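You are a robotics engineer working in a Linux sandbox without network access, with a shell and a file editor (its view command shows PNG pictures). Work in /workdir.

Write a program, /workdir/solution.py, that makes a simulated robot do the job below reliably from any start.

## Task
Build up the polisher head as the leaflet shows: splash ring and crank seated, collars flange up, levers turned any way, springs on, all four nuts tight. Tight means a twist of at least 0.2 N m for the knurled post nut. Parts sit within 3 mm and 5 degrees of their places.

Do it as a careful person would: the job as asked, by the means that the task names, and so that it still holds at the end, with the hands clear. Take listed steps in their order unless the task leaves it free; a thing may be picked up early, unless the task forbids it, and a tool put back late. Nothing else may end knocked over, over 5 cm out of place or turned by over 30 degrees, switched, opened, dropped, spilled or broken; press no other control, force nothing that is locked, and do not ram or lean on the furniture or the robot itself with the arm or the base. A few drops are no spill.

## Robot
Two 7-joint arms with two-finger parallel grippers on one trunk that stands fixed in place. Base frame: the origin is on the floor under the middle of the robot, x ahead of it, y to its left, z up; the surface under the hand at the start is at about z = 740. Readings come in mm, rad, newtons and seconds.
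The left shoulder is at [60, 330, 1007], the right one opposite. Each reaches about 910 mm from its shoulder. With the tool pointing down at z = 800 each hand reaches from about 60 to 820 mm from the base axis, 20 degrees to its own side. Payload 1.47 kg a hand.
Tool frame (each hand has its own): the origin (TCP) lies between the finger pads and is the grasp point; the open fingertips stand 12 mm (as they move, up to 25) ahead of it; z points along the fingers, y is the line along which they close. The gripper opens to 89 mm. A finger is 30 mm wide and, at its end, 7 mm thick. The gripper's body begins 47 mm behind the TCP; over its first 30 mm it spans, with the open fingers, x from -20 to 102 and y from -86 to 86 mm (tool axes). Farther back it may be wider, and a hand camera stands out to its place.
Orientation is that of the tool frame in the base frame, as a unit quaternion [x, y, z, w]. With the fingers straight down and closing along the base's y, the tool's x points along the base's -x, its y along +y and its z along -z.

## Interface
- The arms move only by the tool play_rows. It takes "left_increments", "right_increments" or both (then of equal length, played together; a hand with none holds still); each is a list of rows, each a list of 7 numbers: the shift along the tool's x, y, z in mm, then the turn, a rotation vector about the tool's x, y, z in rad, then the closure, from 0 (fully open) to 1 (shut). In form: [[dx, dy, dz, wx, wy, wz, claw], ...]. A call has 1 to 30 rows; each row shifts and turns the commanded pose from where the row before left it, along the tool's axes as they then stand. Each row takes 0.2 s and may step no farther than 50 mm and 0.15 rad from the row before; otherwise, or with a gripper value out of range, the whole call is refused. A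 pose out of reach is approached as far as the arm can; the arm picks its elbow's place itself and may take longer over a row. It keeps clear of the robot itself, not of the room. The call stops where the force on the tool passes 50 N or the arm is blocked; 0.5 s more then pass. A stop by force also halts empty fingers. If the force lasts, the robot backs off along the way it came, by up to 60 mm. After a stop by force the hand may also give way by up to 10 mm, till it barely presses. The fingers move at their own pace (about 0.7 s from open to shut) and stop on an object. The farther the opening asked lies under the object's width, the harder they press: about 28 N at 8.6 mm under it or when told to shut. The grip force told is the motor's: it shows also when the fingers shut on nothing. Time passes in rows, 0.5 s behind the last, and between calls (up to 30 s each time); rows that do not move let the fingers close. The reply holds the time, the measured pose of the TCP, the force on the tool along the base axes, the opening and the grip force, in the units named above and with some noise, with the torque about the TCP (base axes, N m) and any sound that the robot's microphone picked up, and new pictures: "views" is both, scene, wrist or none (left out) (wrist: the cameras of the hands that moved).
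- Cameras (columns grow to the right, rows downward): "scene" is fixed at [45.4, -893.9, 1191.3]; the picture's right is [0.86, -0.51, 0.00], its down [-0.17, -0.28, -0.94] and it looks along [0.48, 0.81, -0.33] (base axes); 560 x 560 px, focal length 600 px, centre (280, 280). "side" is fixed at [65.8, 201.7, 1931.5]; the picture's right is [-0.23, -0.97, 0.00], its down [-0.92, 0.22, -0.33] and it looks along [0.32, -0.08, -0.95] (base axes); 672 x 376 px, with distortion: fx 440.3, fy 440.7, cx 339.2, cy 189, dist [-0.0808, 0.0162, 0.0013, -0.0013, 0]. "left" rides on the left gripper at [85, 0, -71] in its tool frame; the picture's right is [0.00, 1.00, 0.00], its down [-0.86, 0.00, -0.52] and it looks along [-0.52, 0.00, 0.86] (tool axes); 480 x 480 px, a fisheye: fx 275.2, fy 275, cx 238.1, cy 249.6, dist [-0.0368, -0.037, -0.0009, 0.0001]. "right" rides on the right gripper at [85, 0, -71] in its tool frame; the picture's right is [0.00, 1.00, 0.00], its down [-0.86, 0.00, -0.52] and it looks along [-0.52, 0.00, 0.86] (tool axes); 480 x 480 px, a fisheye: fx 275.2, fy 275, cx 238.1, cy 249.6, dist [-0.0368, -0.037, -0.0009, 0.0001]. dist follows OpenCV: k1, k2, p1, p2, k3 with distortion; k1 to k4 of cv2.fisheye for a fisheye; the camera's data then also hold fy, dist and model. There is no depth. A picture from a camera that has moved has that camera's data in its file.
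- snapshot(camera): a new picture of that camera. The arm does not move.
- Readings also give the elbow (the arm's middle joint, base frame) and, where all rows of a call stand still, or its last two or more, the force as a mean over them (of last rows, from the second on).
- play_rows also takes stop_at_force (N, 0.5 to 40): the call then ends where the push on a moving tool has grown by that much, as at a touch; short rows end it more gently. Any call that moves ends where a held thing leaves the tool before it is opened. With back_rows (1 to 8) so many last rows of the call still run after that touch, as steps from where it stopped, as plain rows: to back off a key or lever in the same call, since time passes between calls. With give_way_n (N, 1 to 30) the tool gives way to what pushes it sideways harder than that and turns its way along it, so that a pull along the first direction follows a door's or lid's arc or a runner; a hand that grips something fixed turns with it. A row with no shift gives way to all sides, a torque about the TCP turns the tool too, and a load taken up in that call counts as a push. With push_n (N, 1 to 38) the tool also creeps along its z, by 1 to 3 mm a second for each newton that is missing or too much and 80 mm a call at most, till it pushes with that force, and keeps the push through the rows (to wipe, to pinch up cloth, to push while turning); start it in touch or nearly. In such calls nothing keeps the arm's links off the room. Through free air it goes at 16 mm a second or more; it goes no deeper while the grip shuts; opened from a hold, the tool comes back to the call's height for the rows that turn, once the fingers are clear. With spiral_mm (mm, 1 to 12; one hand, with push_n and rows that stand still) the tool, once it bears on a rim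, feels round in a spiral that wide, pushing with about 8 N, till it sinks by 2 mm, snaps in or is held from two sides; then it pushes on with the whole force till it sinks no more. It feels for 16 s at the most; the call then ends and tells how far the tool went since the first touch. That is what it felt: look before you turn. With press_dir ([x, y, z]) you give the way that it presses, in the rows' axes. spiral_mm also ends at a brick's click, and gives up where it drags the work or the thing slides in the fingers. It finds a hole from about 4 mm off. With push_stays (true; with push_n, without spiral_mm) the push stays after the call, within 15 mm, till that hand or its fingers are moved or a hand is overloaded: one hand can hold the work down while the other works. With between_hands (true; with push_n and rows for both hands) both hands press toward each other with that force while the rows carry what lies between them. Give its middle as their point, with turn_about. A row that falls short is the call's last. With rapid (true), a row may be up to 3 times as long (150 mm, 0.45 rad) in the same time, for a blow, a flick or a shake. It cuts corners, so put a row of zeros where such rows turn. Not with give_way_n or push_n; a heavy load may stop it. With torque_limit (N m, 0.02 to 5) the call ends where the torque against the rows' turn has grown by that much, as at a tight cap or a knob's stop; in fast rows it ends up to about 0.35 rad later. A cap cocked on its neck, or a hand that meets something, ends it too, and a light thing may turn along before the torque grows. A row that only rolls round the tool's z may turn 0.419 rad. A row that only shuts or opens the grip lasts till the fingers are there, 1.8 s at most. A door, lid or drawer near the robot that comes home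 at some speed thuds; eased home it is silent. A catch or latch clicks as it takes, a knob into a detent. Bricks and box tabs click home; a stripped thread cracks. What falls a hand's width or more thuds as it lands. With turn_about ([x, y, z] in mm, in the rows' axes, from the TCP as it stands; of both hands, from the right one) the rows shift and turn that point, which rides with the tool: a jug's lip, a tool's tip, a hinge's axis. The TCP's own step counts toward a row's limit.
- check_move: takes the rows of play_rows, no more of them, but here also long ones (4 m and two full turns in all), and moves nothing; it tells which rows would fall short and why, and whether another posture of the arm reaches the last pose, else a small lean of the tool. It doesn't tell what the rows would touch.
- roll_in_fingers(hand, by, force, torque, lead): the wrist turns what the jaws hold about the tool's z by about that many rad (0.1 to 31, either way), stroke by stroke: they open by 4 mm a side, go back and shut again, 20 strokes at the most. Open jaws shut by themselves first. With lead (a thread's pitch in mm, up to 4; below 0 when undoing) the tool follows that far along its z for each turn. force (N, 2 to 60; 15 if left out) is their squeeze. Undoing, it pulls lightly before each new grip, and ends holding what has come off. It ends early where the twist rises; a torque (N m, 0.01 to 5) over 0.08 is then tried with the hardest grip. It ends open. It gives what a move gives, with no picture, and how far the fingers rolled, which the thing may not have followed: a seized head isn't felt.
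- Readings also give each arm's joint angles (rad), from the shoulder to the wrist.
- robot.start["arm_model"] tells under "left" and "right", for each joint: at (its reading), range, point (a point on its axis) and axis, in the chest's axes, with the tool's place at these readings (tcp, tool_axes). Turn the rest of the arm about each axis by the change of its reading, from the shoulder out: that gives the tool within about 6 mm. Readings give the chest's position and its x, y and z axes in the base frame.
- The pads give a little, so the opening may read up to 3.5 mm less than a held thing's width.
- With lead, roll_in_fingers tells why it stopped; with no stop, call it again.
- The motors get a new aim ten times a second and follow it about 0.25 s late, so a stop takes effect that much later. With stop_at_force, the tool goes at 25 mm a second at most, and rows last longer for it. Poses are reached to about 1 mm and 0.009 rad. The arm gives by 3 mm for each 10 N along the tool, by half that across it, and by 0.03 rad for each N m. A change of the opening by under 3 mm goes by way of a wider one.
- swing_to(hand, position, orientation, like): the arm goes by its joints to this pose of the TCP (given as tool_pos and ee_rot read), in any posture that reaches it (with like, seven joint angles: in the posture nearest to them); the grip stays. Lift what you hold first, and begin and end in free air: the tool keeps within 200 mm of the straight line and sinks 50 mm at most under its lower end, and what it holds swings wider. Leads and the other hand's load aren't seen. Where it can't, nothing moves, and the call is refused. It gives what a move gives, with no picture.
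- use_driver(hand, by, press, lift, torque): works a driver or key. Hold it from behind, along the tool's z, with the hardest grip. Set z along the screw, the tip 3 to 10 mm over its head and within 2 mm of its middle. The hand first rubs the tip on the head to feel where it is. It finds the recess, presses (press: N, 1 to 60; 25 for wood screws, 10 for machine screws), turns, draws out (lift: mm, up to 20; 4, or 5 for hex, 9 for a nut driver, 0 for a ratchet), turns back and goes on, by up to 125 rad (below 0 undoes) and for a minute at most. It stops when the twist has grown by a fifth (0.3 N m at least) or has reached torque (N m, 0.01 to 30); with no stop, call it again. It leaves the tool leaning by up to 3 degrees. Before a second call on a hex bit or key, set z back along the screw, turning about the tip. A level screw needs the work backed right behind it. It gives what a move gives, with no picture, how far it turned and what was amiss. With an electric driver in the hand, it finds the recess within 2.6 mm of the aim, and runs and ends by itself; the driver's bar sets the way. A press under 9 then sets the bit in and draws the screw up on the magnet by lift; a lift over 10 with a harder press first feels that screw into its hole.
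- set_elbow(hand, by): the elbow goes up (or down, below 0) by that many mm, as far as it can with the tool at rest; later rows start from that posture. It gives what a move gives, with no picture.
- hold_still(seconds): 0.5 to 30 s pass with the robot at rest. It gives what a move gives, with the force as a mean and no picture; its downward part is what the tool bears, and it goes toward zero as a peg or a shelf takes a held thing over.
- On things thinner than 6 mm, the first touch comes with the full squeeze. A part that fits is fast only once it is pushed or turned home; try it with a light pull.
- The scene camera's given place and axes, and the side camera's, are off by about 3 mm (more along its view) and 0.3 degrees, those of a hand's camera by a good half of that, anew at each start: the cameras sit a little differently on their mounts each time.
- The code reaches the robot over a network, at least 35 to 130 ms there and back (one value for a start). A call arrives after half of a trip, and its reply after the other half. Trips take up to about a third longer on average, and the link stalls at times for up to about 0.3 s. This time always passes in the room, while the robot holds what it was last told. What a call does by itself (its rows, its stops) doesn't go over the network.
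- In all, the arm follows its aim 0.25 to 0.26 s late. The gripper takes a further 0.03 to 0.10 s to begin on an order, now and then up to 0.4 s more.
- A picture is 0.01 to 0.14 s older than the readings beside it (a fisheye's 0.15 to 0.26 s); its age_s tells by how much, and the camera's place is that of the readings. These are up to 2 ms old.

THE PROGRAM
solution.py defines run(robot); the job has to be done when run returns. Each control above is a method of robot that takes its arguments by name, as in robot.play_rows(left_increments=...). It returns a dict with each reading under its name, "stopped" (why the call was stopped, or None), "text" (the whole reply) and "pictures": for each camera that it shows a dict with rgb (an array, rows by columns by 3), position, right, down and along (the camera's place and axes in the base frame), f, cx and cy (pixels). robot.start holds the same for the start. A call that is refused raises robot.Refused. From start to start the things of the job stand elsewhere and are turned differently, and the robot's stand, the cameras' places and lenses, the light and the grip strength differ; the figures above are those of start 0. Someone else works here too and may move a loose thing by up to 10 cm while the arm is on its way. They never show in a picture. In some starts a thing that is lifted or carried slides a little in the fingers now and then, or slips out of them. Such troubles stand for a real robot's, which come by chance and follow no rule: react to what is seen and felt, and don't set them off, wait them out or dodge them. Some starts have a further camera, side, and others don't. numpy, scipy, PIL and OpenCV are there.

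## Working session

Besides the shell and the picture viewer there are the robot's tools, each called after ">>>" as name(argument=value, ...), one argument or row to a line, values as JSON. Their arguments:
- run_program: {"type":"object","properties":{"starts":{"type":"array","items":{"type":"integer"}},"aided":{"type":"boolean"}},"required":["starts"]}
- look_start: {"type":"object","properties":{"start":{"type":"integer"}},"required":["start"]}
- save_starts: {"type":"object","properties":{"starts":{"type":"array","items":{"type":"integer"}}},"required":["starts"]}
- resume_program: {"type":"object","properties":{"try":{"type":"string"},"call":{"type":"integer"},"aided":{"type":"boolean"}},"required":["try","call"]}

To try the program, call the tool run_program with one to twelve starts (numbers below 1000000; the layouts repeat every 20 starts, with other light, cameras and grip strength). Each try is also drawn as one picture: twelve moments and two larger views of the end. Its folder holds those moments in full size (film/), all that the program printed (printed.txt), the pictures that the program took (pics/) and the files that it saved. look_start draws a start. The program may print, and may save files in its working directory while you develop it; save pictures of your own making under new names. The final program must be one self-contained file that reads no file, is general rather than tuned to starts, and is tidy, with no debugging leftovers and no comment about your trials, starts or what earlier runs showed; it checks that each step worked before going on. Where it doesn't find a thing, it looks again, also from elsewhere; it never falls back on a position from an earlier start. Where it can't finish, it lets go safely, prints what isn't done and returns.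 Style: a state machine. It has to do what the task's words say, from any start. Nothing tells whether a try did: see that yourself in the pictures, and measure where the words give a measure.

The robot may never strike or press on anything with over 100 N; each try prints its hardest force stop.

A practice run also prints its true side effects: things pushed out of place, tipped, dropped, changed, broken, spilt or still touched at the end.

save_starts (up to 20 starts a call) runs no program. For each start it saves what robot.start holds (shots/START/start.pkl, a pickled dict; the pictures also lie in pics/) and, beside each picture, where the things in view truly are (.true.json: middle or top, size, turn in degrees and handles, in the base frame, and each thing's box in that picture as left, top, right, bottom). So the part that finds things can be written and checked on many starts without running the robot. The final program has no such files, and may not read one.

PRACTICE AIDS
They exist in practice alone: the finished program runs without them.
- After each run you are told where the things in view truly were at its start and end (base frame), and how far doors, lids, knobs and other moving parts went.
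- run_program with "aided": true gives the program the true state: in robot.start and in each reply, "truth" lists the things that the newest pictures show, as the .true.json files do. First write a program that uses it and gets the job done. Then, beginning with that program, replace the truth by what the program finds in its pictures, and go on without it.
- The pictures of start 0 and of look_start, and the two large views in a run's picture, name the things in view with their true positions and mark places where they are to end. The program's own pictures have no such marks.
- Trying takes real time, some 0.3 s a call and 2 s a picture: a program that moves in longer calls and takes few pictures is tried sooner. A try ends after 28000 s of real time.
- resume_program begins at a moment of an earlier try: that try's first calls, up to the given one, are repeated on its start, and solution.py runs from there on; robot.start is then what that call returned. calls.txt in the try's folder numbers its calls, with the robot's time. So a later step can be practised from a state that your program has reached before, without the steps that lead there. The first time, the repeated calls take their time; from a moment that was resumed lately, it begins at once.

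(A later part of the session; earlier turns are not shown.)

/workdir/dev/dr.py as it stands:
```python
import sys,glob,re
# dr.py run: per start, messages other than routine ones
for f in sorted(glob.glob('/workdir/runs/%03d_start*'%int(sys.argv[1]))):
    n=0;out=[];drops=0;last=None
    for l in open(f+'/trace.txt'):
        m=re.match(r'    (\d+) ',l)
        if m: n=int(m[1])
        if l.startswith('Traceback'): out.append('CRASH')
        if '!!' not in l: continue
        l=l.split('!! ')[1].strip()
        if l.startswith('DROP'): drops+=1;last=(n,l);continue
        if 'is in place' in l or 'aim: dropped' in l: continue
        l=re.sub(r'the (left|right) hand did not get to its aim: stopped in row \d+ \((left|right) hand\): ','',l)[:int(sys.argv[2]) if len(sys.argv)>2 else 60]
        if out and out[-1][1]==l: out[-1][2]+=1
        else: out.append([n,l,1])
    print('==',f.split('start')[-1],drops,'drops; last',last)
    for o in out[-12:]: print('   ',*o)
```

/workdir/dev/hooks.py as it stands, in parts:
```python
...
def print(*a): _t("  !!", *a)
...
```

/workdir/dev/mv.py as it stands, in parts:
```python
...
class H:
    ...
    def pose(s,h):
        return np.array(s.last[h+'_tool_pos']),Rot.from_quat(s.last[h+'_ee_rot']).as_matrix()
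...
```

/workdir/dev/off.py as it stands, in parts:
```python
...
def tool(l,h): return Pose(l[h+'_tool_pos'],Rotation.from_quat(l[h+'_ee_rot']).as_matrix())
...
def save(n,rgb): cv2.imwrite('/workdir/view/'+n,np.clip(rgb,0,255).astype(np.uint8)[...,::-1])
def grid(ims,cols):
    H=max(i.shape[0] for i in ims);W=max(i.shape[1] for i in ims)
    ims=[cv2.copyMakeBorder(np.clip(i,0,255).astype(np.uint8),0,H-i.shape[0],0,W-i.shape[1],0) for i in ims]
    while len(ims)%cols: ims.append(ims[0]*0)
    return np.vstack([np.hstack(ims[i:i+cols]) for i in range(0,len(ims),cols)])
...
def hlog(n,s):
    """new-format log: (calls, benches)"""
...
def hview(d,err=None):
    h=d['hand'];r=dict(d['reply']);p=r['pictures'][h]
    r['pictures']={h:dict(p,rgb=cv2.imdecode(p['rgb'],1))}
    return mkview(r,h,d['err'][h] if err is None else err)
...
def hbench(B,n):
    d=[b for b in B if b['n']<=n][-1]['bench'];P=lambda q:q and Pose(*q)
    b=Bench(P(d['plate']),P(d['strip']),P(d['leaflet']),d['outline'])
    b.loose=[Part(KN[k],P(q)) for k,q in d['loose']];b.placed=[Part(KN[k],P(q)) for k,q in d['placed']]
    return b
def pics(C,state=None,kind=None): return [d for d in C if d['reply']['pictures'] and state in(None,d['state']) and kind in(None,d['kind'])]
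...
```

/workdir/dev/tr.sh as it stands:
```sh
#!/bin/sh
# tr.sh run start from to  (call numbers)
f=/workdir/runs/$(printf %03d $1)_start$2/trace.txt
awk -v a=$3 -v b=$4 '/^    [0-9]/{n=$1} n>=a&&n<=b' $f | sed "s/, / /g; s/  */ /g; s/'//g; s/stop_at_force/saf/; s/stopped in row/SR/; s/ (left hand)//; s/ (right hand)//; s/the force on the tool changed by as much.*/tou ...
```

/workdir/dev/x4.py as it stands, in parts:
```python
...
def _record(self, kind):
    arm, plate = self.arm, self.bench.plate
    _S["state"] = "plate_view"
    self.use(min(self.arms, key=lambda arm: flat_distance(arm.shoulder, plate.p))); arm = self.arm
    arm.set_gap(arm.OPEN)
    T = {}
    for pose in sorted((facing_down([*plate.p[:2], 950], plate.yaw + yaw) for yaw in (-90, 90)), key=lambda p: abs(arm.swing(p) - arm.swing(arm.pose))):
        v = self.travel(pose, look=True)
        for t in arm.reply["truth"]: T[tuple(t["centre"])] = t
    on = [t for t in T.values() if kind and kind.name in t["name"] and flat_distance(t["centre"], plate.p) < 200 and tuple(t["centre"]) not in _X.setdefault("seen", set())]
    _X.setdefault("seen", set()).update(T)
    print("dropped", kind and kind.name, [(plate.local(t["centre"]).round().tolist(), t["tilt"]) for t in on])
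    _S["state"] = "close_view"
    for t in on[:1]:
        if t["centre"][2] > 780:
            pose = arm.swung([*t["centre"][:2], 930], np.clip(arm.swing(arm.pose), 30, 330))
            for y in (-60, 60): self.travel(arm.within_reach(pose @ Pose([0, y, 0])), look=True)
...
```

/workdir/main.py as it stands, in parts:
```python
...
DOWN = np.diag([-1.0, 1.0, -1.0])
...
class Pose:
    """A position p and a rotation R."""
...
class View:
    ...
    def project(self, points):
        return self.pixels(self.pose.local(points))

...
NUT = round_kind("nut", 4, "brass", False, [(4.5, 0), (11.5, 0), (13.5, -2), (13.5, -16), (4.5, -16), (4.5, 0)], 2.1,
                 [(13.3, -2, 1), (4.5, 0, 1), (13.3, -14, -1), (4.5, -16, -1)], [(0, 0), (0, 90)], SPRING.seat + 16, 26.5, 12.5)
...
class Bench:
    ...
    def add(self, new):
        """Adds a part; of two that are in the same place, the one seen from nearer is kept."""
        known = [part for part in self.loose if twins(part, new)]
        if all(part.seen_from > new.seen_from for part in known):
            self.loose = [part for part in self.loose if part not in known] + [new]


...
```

```bash
cd /workdir; sh dev/tr.sh 24 66 48 100 135 | grep -v "^choose\|held" | head -60; echo; sh dev/tr.sh 24 67 120 136 200
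```

```text
 48 107s l n3 [378.7 468.7 891.5] F [-0.5 -1.0 -0.3] Tz 0.0 g 0.0 j1 -0.5 j-0.3 
 49 108s l n1 [378.7 468.7 891.5] F [-0.3 0.0 0.3] Tz 0.02 g 69.2 j1 -0.5 j-0.3 
 50 110s l n4 [378.8 469.3 916.5] F [-0.4 -0.4 -0.6] Tz 0.03 g 69.2 j1 -0.5 j-0.3 
 51 111s l n3 [377.8 468.4 929.4] F [0.0 -0.2 -0.3] Tz 0.02 g 69.2 j1 -0.5 j-0.3 
 52 112s l n3 [377.9 468.1 960.0] F [-0.2 -0.3 -0.2] Tz 0.02 g 88.8 j1 -0.6 j-0.3 PIC 
inspect 112s crank [391.9 516.1 755. ] tilt 0 yaw -135 f0.0
 53 114s l n4 [391.5 456.9 905.0] F [0.1 0.2 0.3] Tz -0.01 g 88.8 j1 -0.5 j-0.4 PIC 
 54 116s l n5 [392.8 576.4 902.9] F [1.3 0.7 -0.3] Tz 0.0 g 88.8 j1 -0.6 j-0.7 PIC 
approach 116s crank [402.3 516.2 750.2] tilt 158 yaw 19 f0.0
 56 122s l n26 [376.5 507.7 814.7] F [-0.9 0.0 -0.9] Tz -0.01 g 68.8 j1 -0.6 j1.7 PIC 
 plan left MAT [ 420. 0. 1000.] tilt 90 open 69.0 square False
grasp 122s crank [404.3 513.9 750.2] tilt 158 yaw 11 f0.0
 57 124s l n3 [378.8 508.3 815.3] F [0.1 0.9 -0.6] Tz 0.0 g 68.8 j1 -0.6 j1.5 
 58 126s l n9 {saf: 6.0} [394.7 511.0 775.7] F [-0.3 -0.8 -0.1] Tz 0.02 g 68.8 j1 -0.5 j0.9 
 59 128s l n1 [394.4 511.6 776.3] F [-0.6 -0.1 4.5] Tz 0.01 g 57.4 j1 -0.5 j1.0 
 60 129s l n4 [385.7 509.2 795.9] F [0.8 -0.2 -4.1] Tz -0.02 g 57.4 j1 -0.5 j1.2 
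turn_over 129s crank [404.3 513.9 750.2] tilt 158 yaw 11 f0.0
 61 131s l n9 [327.7 562.1 1025.8] F [0.0 -0.3 -2.0] Tz 0.01 g 57.4 j1 -1.0 j2.2 
 62 138s l n29 [421.4 298.5 1000.3] F [-0.7 0.2 -3.2] Tz -0.04 g 57.4 j1 -0.6 j-1.5 
 63 140s l n8 [418.5 29.0 1000.3] F [-0.4 1.1 -2.3] Tz -0.01 g 57.4 j1 -0.2 j-1.5 
 64 146s r n23 [419.8 -299.7 999.9] F [0.4 -0.6 0.8] Tz 0.01 g 72.3 j1 -0.2 j-0.5 
 65 148s r n8 [417.8 -46.5 1002.7] F [-0.2 0.2 0.3] Tz -0.01 g 72.3 j1 0.2 j-0.4 
 66 150s r n7 {saf: 6.0} [420.1 -11.2 999.3] F [-0.7 0.2 -0.8] Tz 0.01 g 72.3 j1 0.2 j-0.4 
 67 152s r n1 [420.7 -13.4 998.5] F [-0.1 -4.0 0.3] Tz -0.02 g 0.1 j1 0.2 j-0.4 
 68 154s r n1 [420.4 -11.3 999.6] F [-0.7 0.5 0.4] Tz -0.01 g 72.2 j1 0.2 j-0.4 
 69 155s r n5 [419.8 -61.0 999.7] F [0.0 0.0 0.1] Tz 0.01 g 72.2 j1 0.1 j-0.4 
 70 159s r n17 [331.2 -520.9 1022.9] F [-0.6 -0.2 0.8] Tz 0.0 g 72.2 j1 -0.6 j1.2 
 71 161s l n5 [417.8 78.3 1000.4] F [0.7 -0.1 -2.9] Tz 0.03 g 54.8 j1 -0.3 j-1.5 
 72 165s l n17 [329.5 559.0 1023.7] F [0.4 -0.1 -2.9] Tz 0.02 g 54.8 j1 -1.0 j-0.0 
 !! turn_over: the right hand did not get hold of the crank
recover 165s crank [404.3 513.9 750.2] tilt 158 yaw 11 f0.0
 73 166s l n3 [329.6 558.9 1023.8] F [-0.1 0.0 -4.1] Tz -0.02 g 54.8 j1 -1.0 j-0.0 
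 74 167s l n2 [329.6 558.9 1023.8] F [-1.0 -0.3 -2.9] Tz 0.02 g 54.8 j1 -1.0 j-0.0 
put_aside 167s crank [404.3 513.9 750.2] tilt 158 yaw 11 f0.0
carry 167s crank [404.3 513.9 750.2] tilt 158 yaw 11 f0.0
 75 172s l n19 [393.6 513.4 820.3] F [-0.2 -1.2 -4.4] Tz -0.02 g 54.8 j1 -1.0 j1.5 PIC 
put_aside 172s crank [404.3 513.9 750.2] tilt 158 yaw 11 f0.0
carry 172s crank [404.3 513.9 750.2] tilt 158 yaw 11 f0.0
 76 175s l n8 [395.0 520.1 815.3] F [-0.6 -0.2 -2.5] Tz 0.02 g 54.8 j1 -1.1 j1.1 PIC 
set_down 175s crank [404.3 513.9 750.2] tilt 158 yaw 11 f0.0
 77 178s l n9 {saf: 6.0} [394.9 518.1 782.0] F [-0.2 0.6 -1.0] Tz 0.09 g 54.8 j1 -1.0 j0.9 SR 9: touch
 78 179s l n1 [394.9 517.6 782.4] F [-0.4 0.3 0.3] Tz -0.01 g 63.6 j1 -1.0 j1.0 
 79 180s l n5 [380.8 522.8 805.9] F [-0.2 -1.2 0.1] Tz 0.0 g 63.6 j1 -1.1 j1.0 
inspect 180s crank [404.8 513.8 764. ] tilt 158 yaw 8 f0.5
 80 183s l n9 [371.5 461.7 905.5] F [0.5 -0.1 -0.6] Tz 0.0 g 88.5 j1 -1.2 j1.9 PIC 
 81 185s l n6 [433.7 564.7 905.3] F [-0.9 -0.6 -0.4] Tz -0.03 g 88.5 j1 -1.4 j2.0 PIC 
approach 185s crank [398.3 510.8 750.2] tilt 157 yaw -29 f0.5
 83 188s l n9 [378.1 522.3 809.9] F [-0.2 0.4 0.5] Tz 0.04 g 68.5 j1 -1.2 j1.5 PIC 
 plan left MAT [ 420. 0. 1000.] tilt 90 open 69.0 square False
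grasp 188s crank [402. 511.1 750.2] tilt 157 yaw -22 f0.5
 84 189s l n2 [379.4 521.3 810.6] F [-0.5 0.1 0.1] Tz -0.01 g 68.5 j1 -1.2 j1.6 
 85 191s l n8 {saf: 6.0} [392.3 514.7 775.2] F [0.4 0.5 0.4] Tz -0.01 g 68.5 j1 -1.2 j1.5 
 86 193s l n1 [391.3 514.9 775.5] F [0.4 -0.2 0.2] Tz -0.01 g 56.9 j1 -1.2 j1.5 
 87 194s l n4 [383.3 518.4 796.4] F [-0.7 0.2 -2.7] Tz -0.01 g 56.9 j1 -1.2 j1.5 
turn_over 194s crank [402. 511.1 750.2] tilt 157 yaw -22 f0.5
 88 197s l n9 [331.2 561.0 1022.0] F [0.1 -0.4 -3.3] Tz 0.03 g 56.9 j1 -1.5 j2.2 
 89 198s l swing_to n0 [331.1 560.9 1021.6] F [1.3 0.1 -3.0] Tz 0.02 g 56.9 j1 -0.8 j2.5 
 90 204s l n26 [421.5 300.7 998.7] F [0.3 1.1 -3.4] Tz 0.01 g 56.9 j1 -0.5 j-0.7 
 91 206s l n8 [420.1 26.9 998.7] F [0.1 0.4 -1.7] Tz 0.0 g 56.9 j1 -0.1 j-0.7 
 92 212s r n23 [419.0 -299.5 999.0] F [-0.3 0.0 -0.4] Tz -0.02 g 72.2 j1 -0.2 j-1.8 

 120 259s l n6 [280.1 251.7 936.3] F [0.0 -0.2 -0.1] Tz 0.0 g 58.1 j1 0.2 j1.5 
 121 261s l n1 [280.1 251.8 936.1] F [-0.2 0.0 0.2] Tz 0.01 g 0.0 j1 0.2 j1.5 
 !! DROP collar [271.2 286.6 906.6]
 !! carry: the left hand did not get to its aim: dropped
recover 261s collar [269.8 285.3 770. ] tilt 0 yaw 0 f0.0
 122 262s l n3 [280.1 251.8 936.1] F [0.0 0.1 1.2] Tz 0.01 g 0.0 j1 0.2 j1.5 
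 123 263s l n2 [280.1 251.8 936.1] F [0.3 0.9 -0.7] Tz 0.01 g 0.0 j1 0.2 j1.5 
 124 264s l n3 [279.8 251.6 962.1] F [-0.4 -0.8 -0.4] Tz -0.05 g 88.8 j1 0.2 j1.5 PIC 
choose 264s 
inspect 264s collar [221.1 285.6 756.2] tilt 84 yaw -180 f0.0
 125 265s l n4 [293.8 270.5 904.3] F [0.8 0.3 -0.4] Tz 0.0 g 88.8 j1 0.2 j1.5 PIC 
 126 267s l n6 [200.6 294.3 904.3] F [0.8 -0.3 -0.2] Tz 0.0 g 88.8 j1 0.2 j1.5 PIC 
 !! inspect: the left hand did not get to its aim: left hand out of reach approached as far as the arm can: row 4 (row 4: the arm would meet the robots body; short by 28.0 mm and 0.0 rad)
recover 267s collar [221.1 285.6 756.2] tilt 84 yaw -180 f0.0
 127 268s l n3 [200.6 294.3 904.8] F [-0.6 -0.6 0.0] Tz -0.02 g 88.8 j1 0.2 j1.5 
 128 269s l n1 [200.6 294.3 904.8] F [-0.5 -0.2 0.0] Tz -0.02 g 88.8 j1 0.2 j1.5 
 129 269s l n4 [200.6 294.3 904.8] F [-0.8 0.0 0.7] Tz -0.01 g 88.8 j1 0.2 j1.5 
 130 270s l n4 [200.6 294.3 904.8] F [0.4 -0.4 -0.9] Tz -0.01 g 88.8 j1 0.2 j1.5 
 131 271s l n4 [200.6 294.3 904.8] F [0.3 0.1 0.5] Tz -0.03 g 88.8 j1 0.2 j1.5 PIC 
 !! recover: the left hand did not get to its aim: left hand out of reach approached as far as the arm can: row 1 (row 1: the arm would meet the robots body; short by 29.0 mm and 0.0 rad)
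recover 271s collar [221.1 285.6 756.2] tilt 84 yaw -180 f1.0
 132 272s l n3 [200.6 294.3 904.8] F [0.4 0.0 -0.5] Tz 0.02 g 88.8 j1 0.2 j1.5 
 133 273s l n1 [200.6 294.3 904.8] F [0.8 -0.8 0.3] Tz -0.01 g 88.8 j1 0.2 j1.5 
 134 274s l n4 [200.9 294.1 906.4] F [0.6 0.8 0.2] Tz 0.02 g 88.8 j1 0.2 j1.5 
 135 274s l n3 [200.8 294.1 906.3] F [0.0 -0.3 -0.6] Tz 0.03 g 88.8 j1 0.2 j1.5 
 136 275s l n4 [200.8 294.1 906.3] F [0.1 -0.7 0.3] Tz 0.02 g 88.8 j1 0.2 j1.5 PIC 
 !! recover: the left hand did not get to its aim: left hand out of reach approached as far as the arm can: row 1 (row 1: the arm would meet the robots body; short by 27.0 mm and 0.0 rad)
recover 275s collar [221.1 285.6 756.2] tilt 84 yaw -180 f2.0
```

```bash
cd /workdir; sh dev/tr.sh 24 60 335 362 135 | grep -v "^choose\|held" | head -50; sh dev/tr.sh 24 66 93 102 120 | grep -v "^choose\|held" | head -16; cd dev; cat > t29.py <<'E'
from off import *
# nuts by truth tilt
import glob
seen=set();ims=[]
for n in (22,24):
  for f in sorted(glob.glob('/workdir/runs/%03d_start*'%n)):
    s=int(f.split('start')[-1]);C,B=hlog(n,s)
    for d in pics(C):
        for t in d['reply'].get('truth',[]):
            if 'nut' in t['name'] and t['tilt']>10 and (s,tuple(t['centre'])) not in seen:
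                v=hview(d);r=np.linalg.norm(v.pose.p-t['centre'])
                if r<190 or t['centre'][2]>850:
                    seen.add((s,tuple(t['centre'])));print(n,s,d['n'],d['state'],t['centre'],t['tilt'],round(r))
                    c=np.round(v.project(np.array(t['centre']))).astype(int);im=np.pad(v.rgb,((300,300),(300,300),(0,0)))[c[1]+260:c[1]+340,c[0]+260:c[0]+340]
                    im=cv2.resize(im,None,fx=2.5,fy=2.5,interpolation=cv2.INTER_CUBIC);cv2.putText(im,f"{s}:{d['n']} {t['tilt']}",(3,15),0,0.5,(255,255,0),1);ims.append(im)
save('a.png',grid(ims[:12],6))
E
python3 t29.py
```

```text
 335 686s l n5 {saf: 3.0} [364.5 -223.5 770.1] F [-0.5 0.7 -0.7] Tz 0.01 g 22.9 j1 0.7 j-1.1 SR 5: touch
 336 688s l n1 [364.2 -222.9 769.5] F [-0.8 -0.2 0.3] Tz -0.01 g 39.7 j1 0.7 j-1.1 
 337 690s l n6 [368.8 -213.7 810.0] F [-0.3 0.6 -0.4] Tz 0.0 g 39.7 j1 0.7 j-1.1 
inspect 690s lever [ 363.9 -224.5 765.1] tilt 13 yaw 64 f0.5
 338 695s l n25 [332.8 562.8 1027.1] F [-0.8 0.4 1.2] Tz -0.02 g 39.7 j1 -0.4 j-0.9 
 339 698s r n11 [388.1 -269.2 904.0] F [-0.1 -0.8 0.0] Tz -0.04 g 88.9 j1 -0.5 j-0.5 PIC 
 340 700s r n5 [347.2 -158.3 907.1] F [0.7 0.2 -0.8] Tz 0.01 g 88.9 j1 -0.3 j-0.2 PIC 
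approach 700s lever [ 362.4 -224.4 759.9] tilt 13 yaw 68 f0.5
 341 704s r n11 [328.4 -521.4 1022.4] F [-0.2 0.2 -0.1] Tz -0.03 g 88.9 j1 -0.9 j0.0 
 343 710s l n26 [364.3 -217.9 807.8] F [-1.0 -0.7 0.6] Tz 0.02 g 36.8 j1 0.7 j-0.9 PIC 
 plan left seat [565.9 163.9 835. ] tilt 0 open 37.0 square True
grasp 710s lever [ 362.4 -223.2 759.9] tilt 13 yaw 68 f0.5
 344 711s l n2 [367.6 -214.4 806.9] F [0.1 0.4 -0.5] Tz -0.02 g 36.8 j1 0.7 j-0.9 
 345 713s l n8 {saf: 6.0} [361.8 -220.9 770.7] F [0.1 0.6 0.0] Tz 0.03 g 36.4 j1 0.7 j-0.9 
 346 714s l n1 [361.9 -220.6 770.8] F [-0.2 0.2 0.0] Tz 0.02 g 22.1 j1 0.7 j-0.9 
 347 715s l n4 [363.5 -216.5 793.6] F [0.3 -0.4 -0.4] Tz -0.01 g 22.1 j1 0.7 j-0.9 
carry 715s lever [ 362.4 -223.2 759.9] tilt 13 yaw 68 f0.5
 348 722s l n30 [565.1 162.6 908.0] F [0.5 -0.6 -0.8] Tz -0.02 g 22.1 j1 0.4 j1.1 PIC 
seat 722s lever [ 362.4 -223.2 759.9] tilt 13 yaw 68 f0.5
 349 723s l n2 [566.2 164.6 908.5] F [0.4 0.2 -0.7] Tz 0.02 g 22.1 j1 0.4 j1.1 
 350 726s l n23 {saf: 6.0} [566.8 164.7 876.9] F [-2.5 -2.2 0.3] Tz -0.03 g 22.1 j1 0.4 j1.1 SR 14: touch
 351 735s l n2 {push_n: 9 spiral_mm: 2.5} [564.8 163.0 845.8] F [0.2 0.3 -1.0] Tz 0.0 g 22.1 j1 0.5 j1.2 SR 2: it sank and bears again 
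let_go 735s lever [565.9 163.9 835. ] tilt 0 yaw -136 f0.5
 352 736s l n1 [564.7 163.0 845.7] F [-0.1 -0.4 -0.1] Tz 0.0 g 36.5 j1 0.5 j1.2 
 353 738s l n7 [564.7 163.2 906.2] F [0.1 0.4 -1.2] Tz -0.01 g 36.5 j1 0.5 j1.2 PIC 
 !! the lever is in place
search 738s 
 354 744s l n27 [381.3 500.1 1023.7] F [-0.3 -0.4 0.2] Tz 0.02 g 88.9 j1 0.4 j-2.6 PIC 
 355 747s l n11 [397.1 179.3 1026.7] F [-1.3 0.0 0.4] Tz 0.02 g 88.9 j1 0.8 j-2.6 PIC 
 356 750s l n10 [602.0 401.8 1021.1] F [0.0 0.1 -0.5] Tz 0.02 g 88.9 j1 0.4 j-3.0 PIC 
 357 752s l n9 [327.5 560.2 1024.1] F [0.0 0.3 -0.5] Tz 0.01 g 88.9 j1 0.1 j-2.3 
 358 754s l swing_to n0 [327.6 559.5 1023.9] F [-0.4 0.4 -0.1] Tz 0.02 g 88.9 j1 -0.6 j-2.6 
 359 760s r n27 [379.8 -430.4 1025.5] F [-0.2 0.1 -0.1] Tz 0.02 g 88.9 j1 -0.2 j-2.8 PIC 
 360 762s r n10 [398.6 -131.3 1027.9] F [-0.7 -0.4 -0.5] Tz -0.01 g 88.9 j1 0.2 j-2.7 PIC 
 361 765s r n8 [601.6 -250.1 1022.1] F [0.0 -0.3 0.3] Tz 0.02 g 88.9 j1 0.0 j-2.9 PIC 
search 765s 
 362 769s r n12 [307.1 -487.9 1026.3] F [-0.9 -0.5 -0.3] Tz -0.01 g 88.9 j1 -0.3 j-2.8 PIC 
 93 214s r n8 [418.0 -48.0 999.4] F [-1.2 -0.6 0.3] Tz 0.0 g 72.2 j1 0.2 j-1.8 
 94 216s r n7 {saf: 6.0} [419.9 -14.2 998.9] F [0.1 -0.4 -0.1] Tz 0.02 g 72.2 j1 0.2 j-1.8 
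 96 220s r n1 [419.8 -13.1 1000.3] F [-0.2 -0.3 0.4] Tz 0.01 g 72.6 j1 0.2 j-1.7 
 97 221s r n5 [420.4 -69.3 997.6] F [-1.0 1.0 0.4] Tz -0.01 g 71.7 j1 0.1 j-1.7 
 98 225s r n17 [329.8 -520.5 1027.9] F [-0.5 0.8 0.3] Tz 0.02 g 71.7 j1 -0.5 j-0.1 
 99 227s l n5 [420.6 81.8 999.1] F [0.3 -0.5 -0.9] Tz -0.03 g 0.0 j1 -0.2 j-0.7 
 100 231s l n17 [331.6 559.5 1026.0] F [-0.4 0.1 -0.4] Tz -0.01 g 0.0 j1 -0.8 j0.8 
 !! turn_over: the right hand did not get hold of the crank
recover 231s crank [402. 511.1 750.2] tilt 157 yaw -22 f0.5
 101 232s l n3 [331.6 559.3 1026.1] F [0.3 -0.2 -0.1] Tz 0.0 g 0.0 j1 -0.8 j0.8 
 102 233s l n2 [331.6 559.3 1026.0] F [-0.2 0.5 -0.4] Tz 0.03 g 0.0 j1 -0.8 j0.8 
24 62 718 approach [278.0, -245.0, 748.0] 180 156
24 62 723 carry [569.0, 163.0, 888.0] 180 124
24 62 729 let_go [567.0, 164.0, 861.0] 180 147
24 65 599 approach [317.0, 142.0, 748.0] 180 152
24 65 604 carry [515.0, -123.0, 887.0] 180 122
24 65 610 let_go [517.0, -124.0, 861.0] 180 145
24 65 616 inspect [516.0, -124.0, 861.0] 180 371
```

View /workdir/view/a.png

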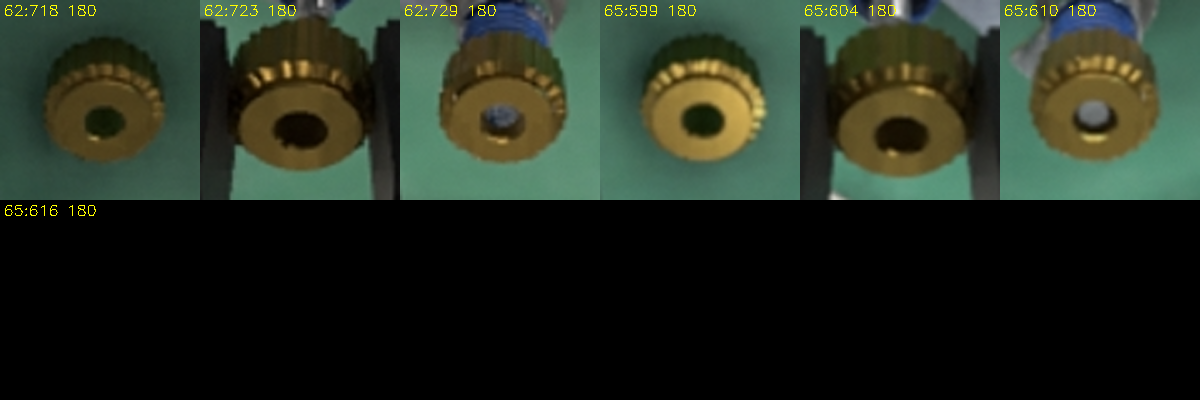

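```bash
cd /workdir/dev; cat > t29.py <<'E'
from off import *
ims=[]
for s in (62,65):
    C,B=hlog(24,s)
    for d in pics(C,kind='nut'):
        if d['state'] not in('approach','carry'): continue
        v=hview(d);p=(v.tool@Pose(*d['held'])).p if d['held'] else d['part'][0]
        T=[t for t in d['reply'].get('truth',[]) if 'nut' in t['name'] and np.linalg.norm(t['centre']-p)<15]
        if not T: continue
        t=T[0];c=np.round(v.project(np.array(t['centre']))).astype(int);im=np.pad(v.rgb,((300,300),(300,300),(0,0)))[c[1]+255:c[1]+345,c[0]+255:c[0]+345]
        im=cv2.resize(im,None,fx=2.5,fy=2.5,interpolation=cv2.INTER_CUBIC);cv2.putText(im,f"{s}:{d['n']} {t['tilt']}",(3,15),0,0.5,(255,255,0),1);ims.append(im)
save('a.png',grid(ims[:15],5))
E
python3 t29.py; sh tr.sh 24 62 723 729 150; sh tr.sh 24 62 690 700 150 | grep -A8 "^seat"
```

```text
 723 1585s l n22 [569.0 163.2 906.8] F [0.2 -0.5 -0.7] Tz -0.01 g 26.9 j1 -0.2 j-1.9 PIC 
 held [ 0.3 0. 11.2] d [ 0.3 0. -0.5] [-0.2 0. 0.1]
seat 1585s nut [ 278. -244.3 756. ] tilt 0 yaw 0 f0.0
 724 1586s l n2 [566.4 164.7 906.1] F [0.0 0.3 -1.0] Tz -0.02 g 26.9 j1 -0.2 j-1.9 
 725 1589s l n10 {saf: 6.0} [566.6 164.4 880.0] F [-0.5 -1.7 0.0] Tz 0.0 g 26.9 j1 -0.2 j-1.9 SR 10: touch
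 726 1590s l n1 [566.6 164.4 880.0] F [-0.1 -0.1 0.5] Tz -0.02 g 26.9 j1 -0.2 j-1.9 
 727 1591s l n2 [566.7 164.4 880.0] F [-2.2 -0.9 2.1] Tz -0.02 g 26.9 j1 -0.3 j-2.6 
let_go 1591s nut [566.5 164.3 875. ] tilt 0 yaw 60 f0.0
 728 1593s l n1 [566.7 164.5 880.0] F [-0.1 -0.7 -0.1] Tz -0.01 g 39.5 j1 -0.3 j-2.6 
 729 1594s l n5 [567.0 164.6 908.2] F [-0.2 -0.1 0.1] Tz -0.04 g 39.5 j1 -0.3 j-2.6 PIC 
```

View /workdir/view/a.png

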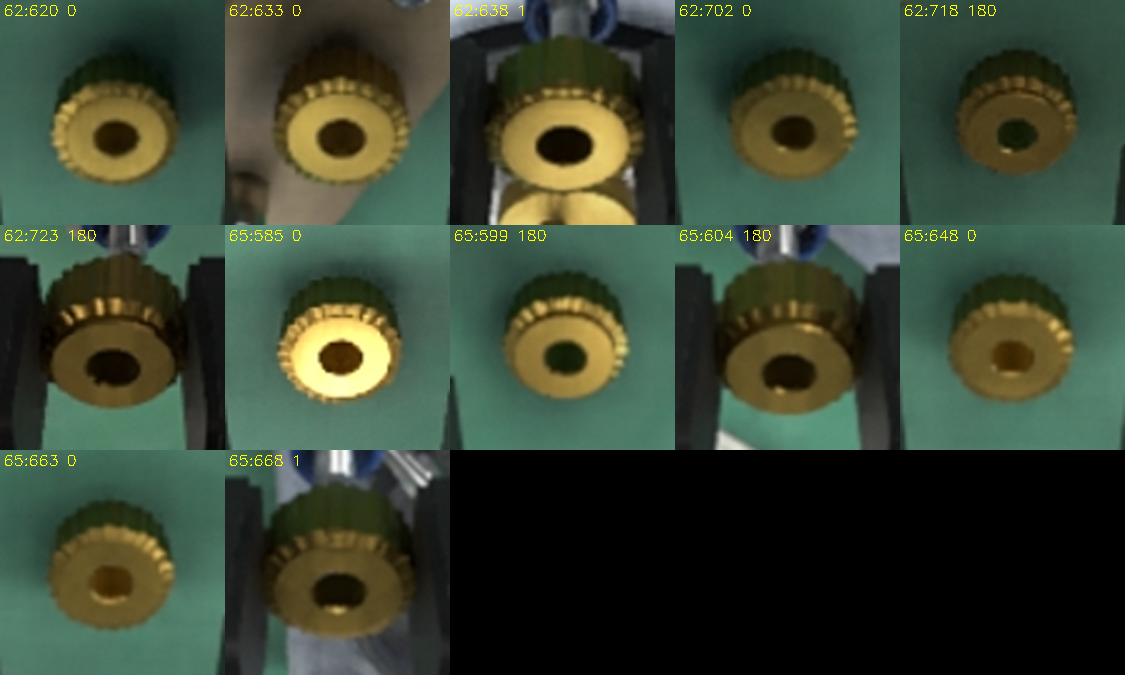

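```bash
cd /workdir/dev
cat > t30.py <<'E'
from off import *
import glob
np.set_printoptions(precision=1)
out=[]
for f in sorted(glob.glob('/workdir/runs/02[0134]_start*')):
    n=int(f.split('/')[-1][:3]);s=int(f.split('start')[-1])
    C,B=hlog(n,s);C=[d for d in C if d['name']!='check_move']
    for a,b in zip(C,C[1:]):
        if a['state']=='seat' and b['state']!='seat' and a['kind']=='nut' and a['held']:
            p=(tool(a['reply'],a['hand'])@Pose(*a['held'])).p
            out.append((round(p[2]-NUT.seat,1),n,s,a['n'],b['state']))
out.sort();print(len(out),out[:8],out[-4:],np.percentile([o[0] for o in out],[10,50,90]))
E
python3 t30.py
```

```text
104 [(np.float64(4.8), 23, 40, 248, 'run_down'), (np.float64(5.1), 21, 3, 258, 'run_down'), (np.float64(5.7), 20, 16, 390, 'run_down'), (np.float64(6.3), 23, 40, 312, 'run_down'), (np.float64(6.4), 20, 8, 404, 'run_down'), (np.float64(6.5), 23, 11, 274, 'run_down'), (np.float64(6.7), 21, 9, 252, 'run_down'), (np.float64(6.9), 20, 10, 337, 'run_down')] [(np.float64(7.7), 23, 52, 446, 'run_down'), (np.float64(7.9), 20, 10, 460, 'run_down'), (np.float64(7.9), 20, 11, 351, 'run_down'), (np.float64(9.5), 23, 11, 405, 'run_down')] [7.  7.4 7.6]
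```

```bash
cd /workdir/dev; cat > t31.py <<'E'
from off import *
ims=[]
for s,k in ((20,126),(24,135),(25,137),(26,147),(28,123),(34,139)):
    C,B=hlog(22,s);d=[d for d in pics(C,'plate_view') if d['n']<=k][-1];v=hview(d);b=hbench(B,k)
    c=np.round(v.project(b.plate.p)).astype(int);im=np.pad(v.rgb,((300,300),(300,300),(0,0)))[c[1]+130:c[1]+430,c[0]+130:c[0]+470]
    im=cv2.resize(im,None,fx=1.25,fy=1.25,interpolation=cv2.INTER_CUBIC);cv2.putText(im,f"{s}:{d['n']}",(3,15),0,0.5,(255,255,0),1);ims.append(im)
save('a.png',grid(ims,3))
E
python3 t31.py
```

```text
(no output)
```

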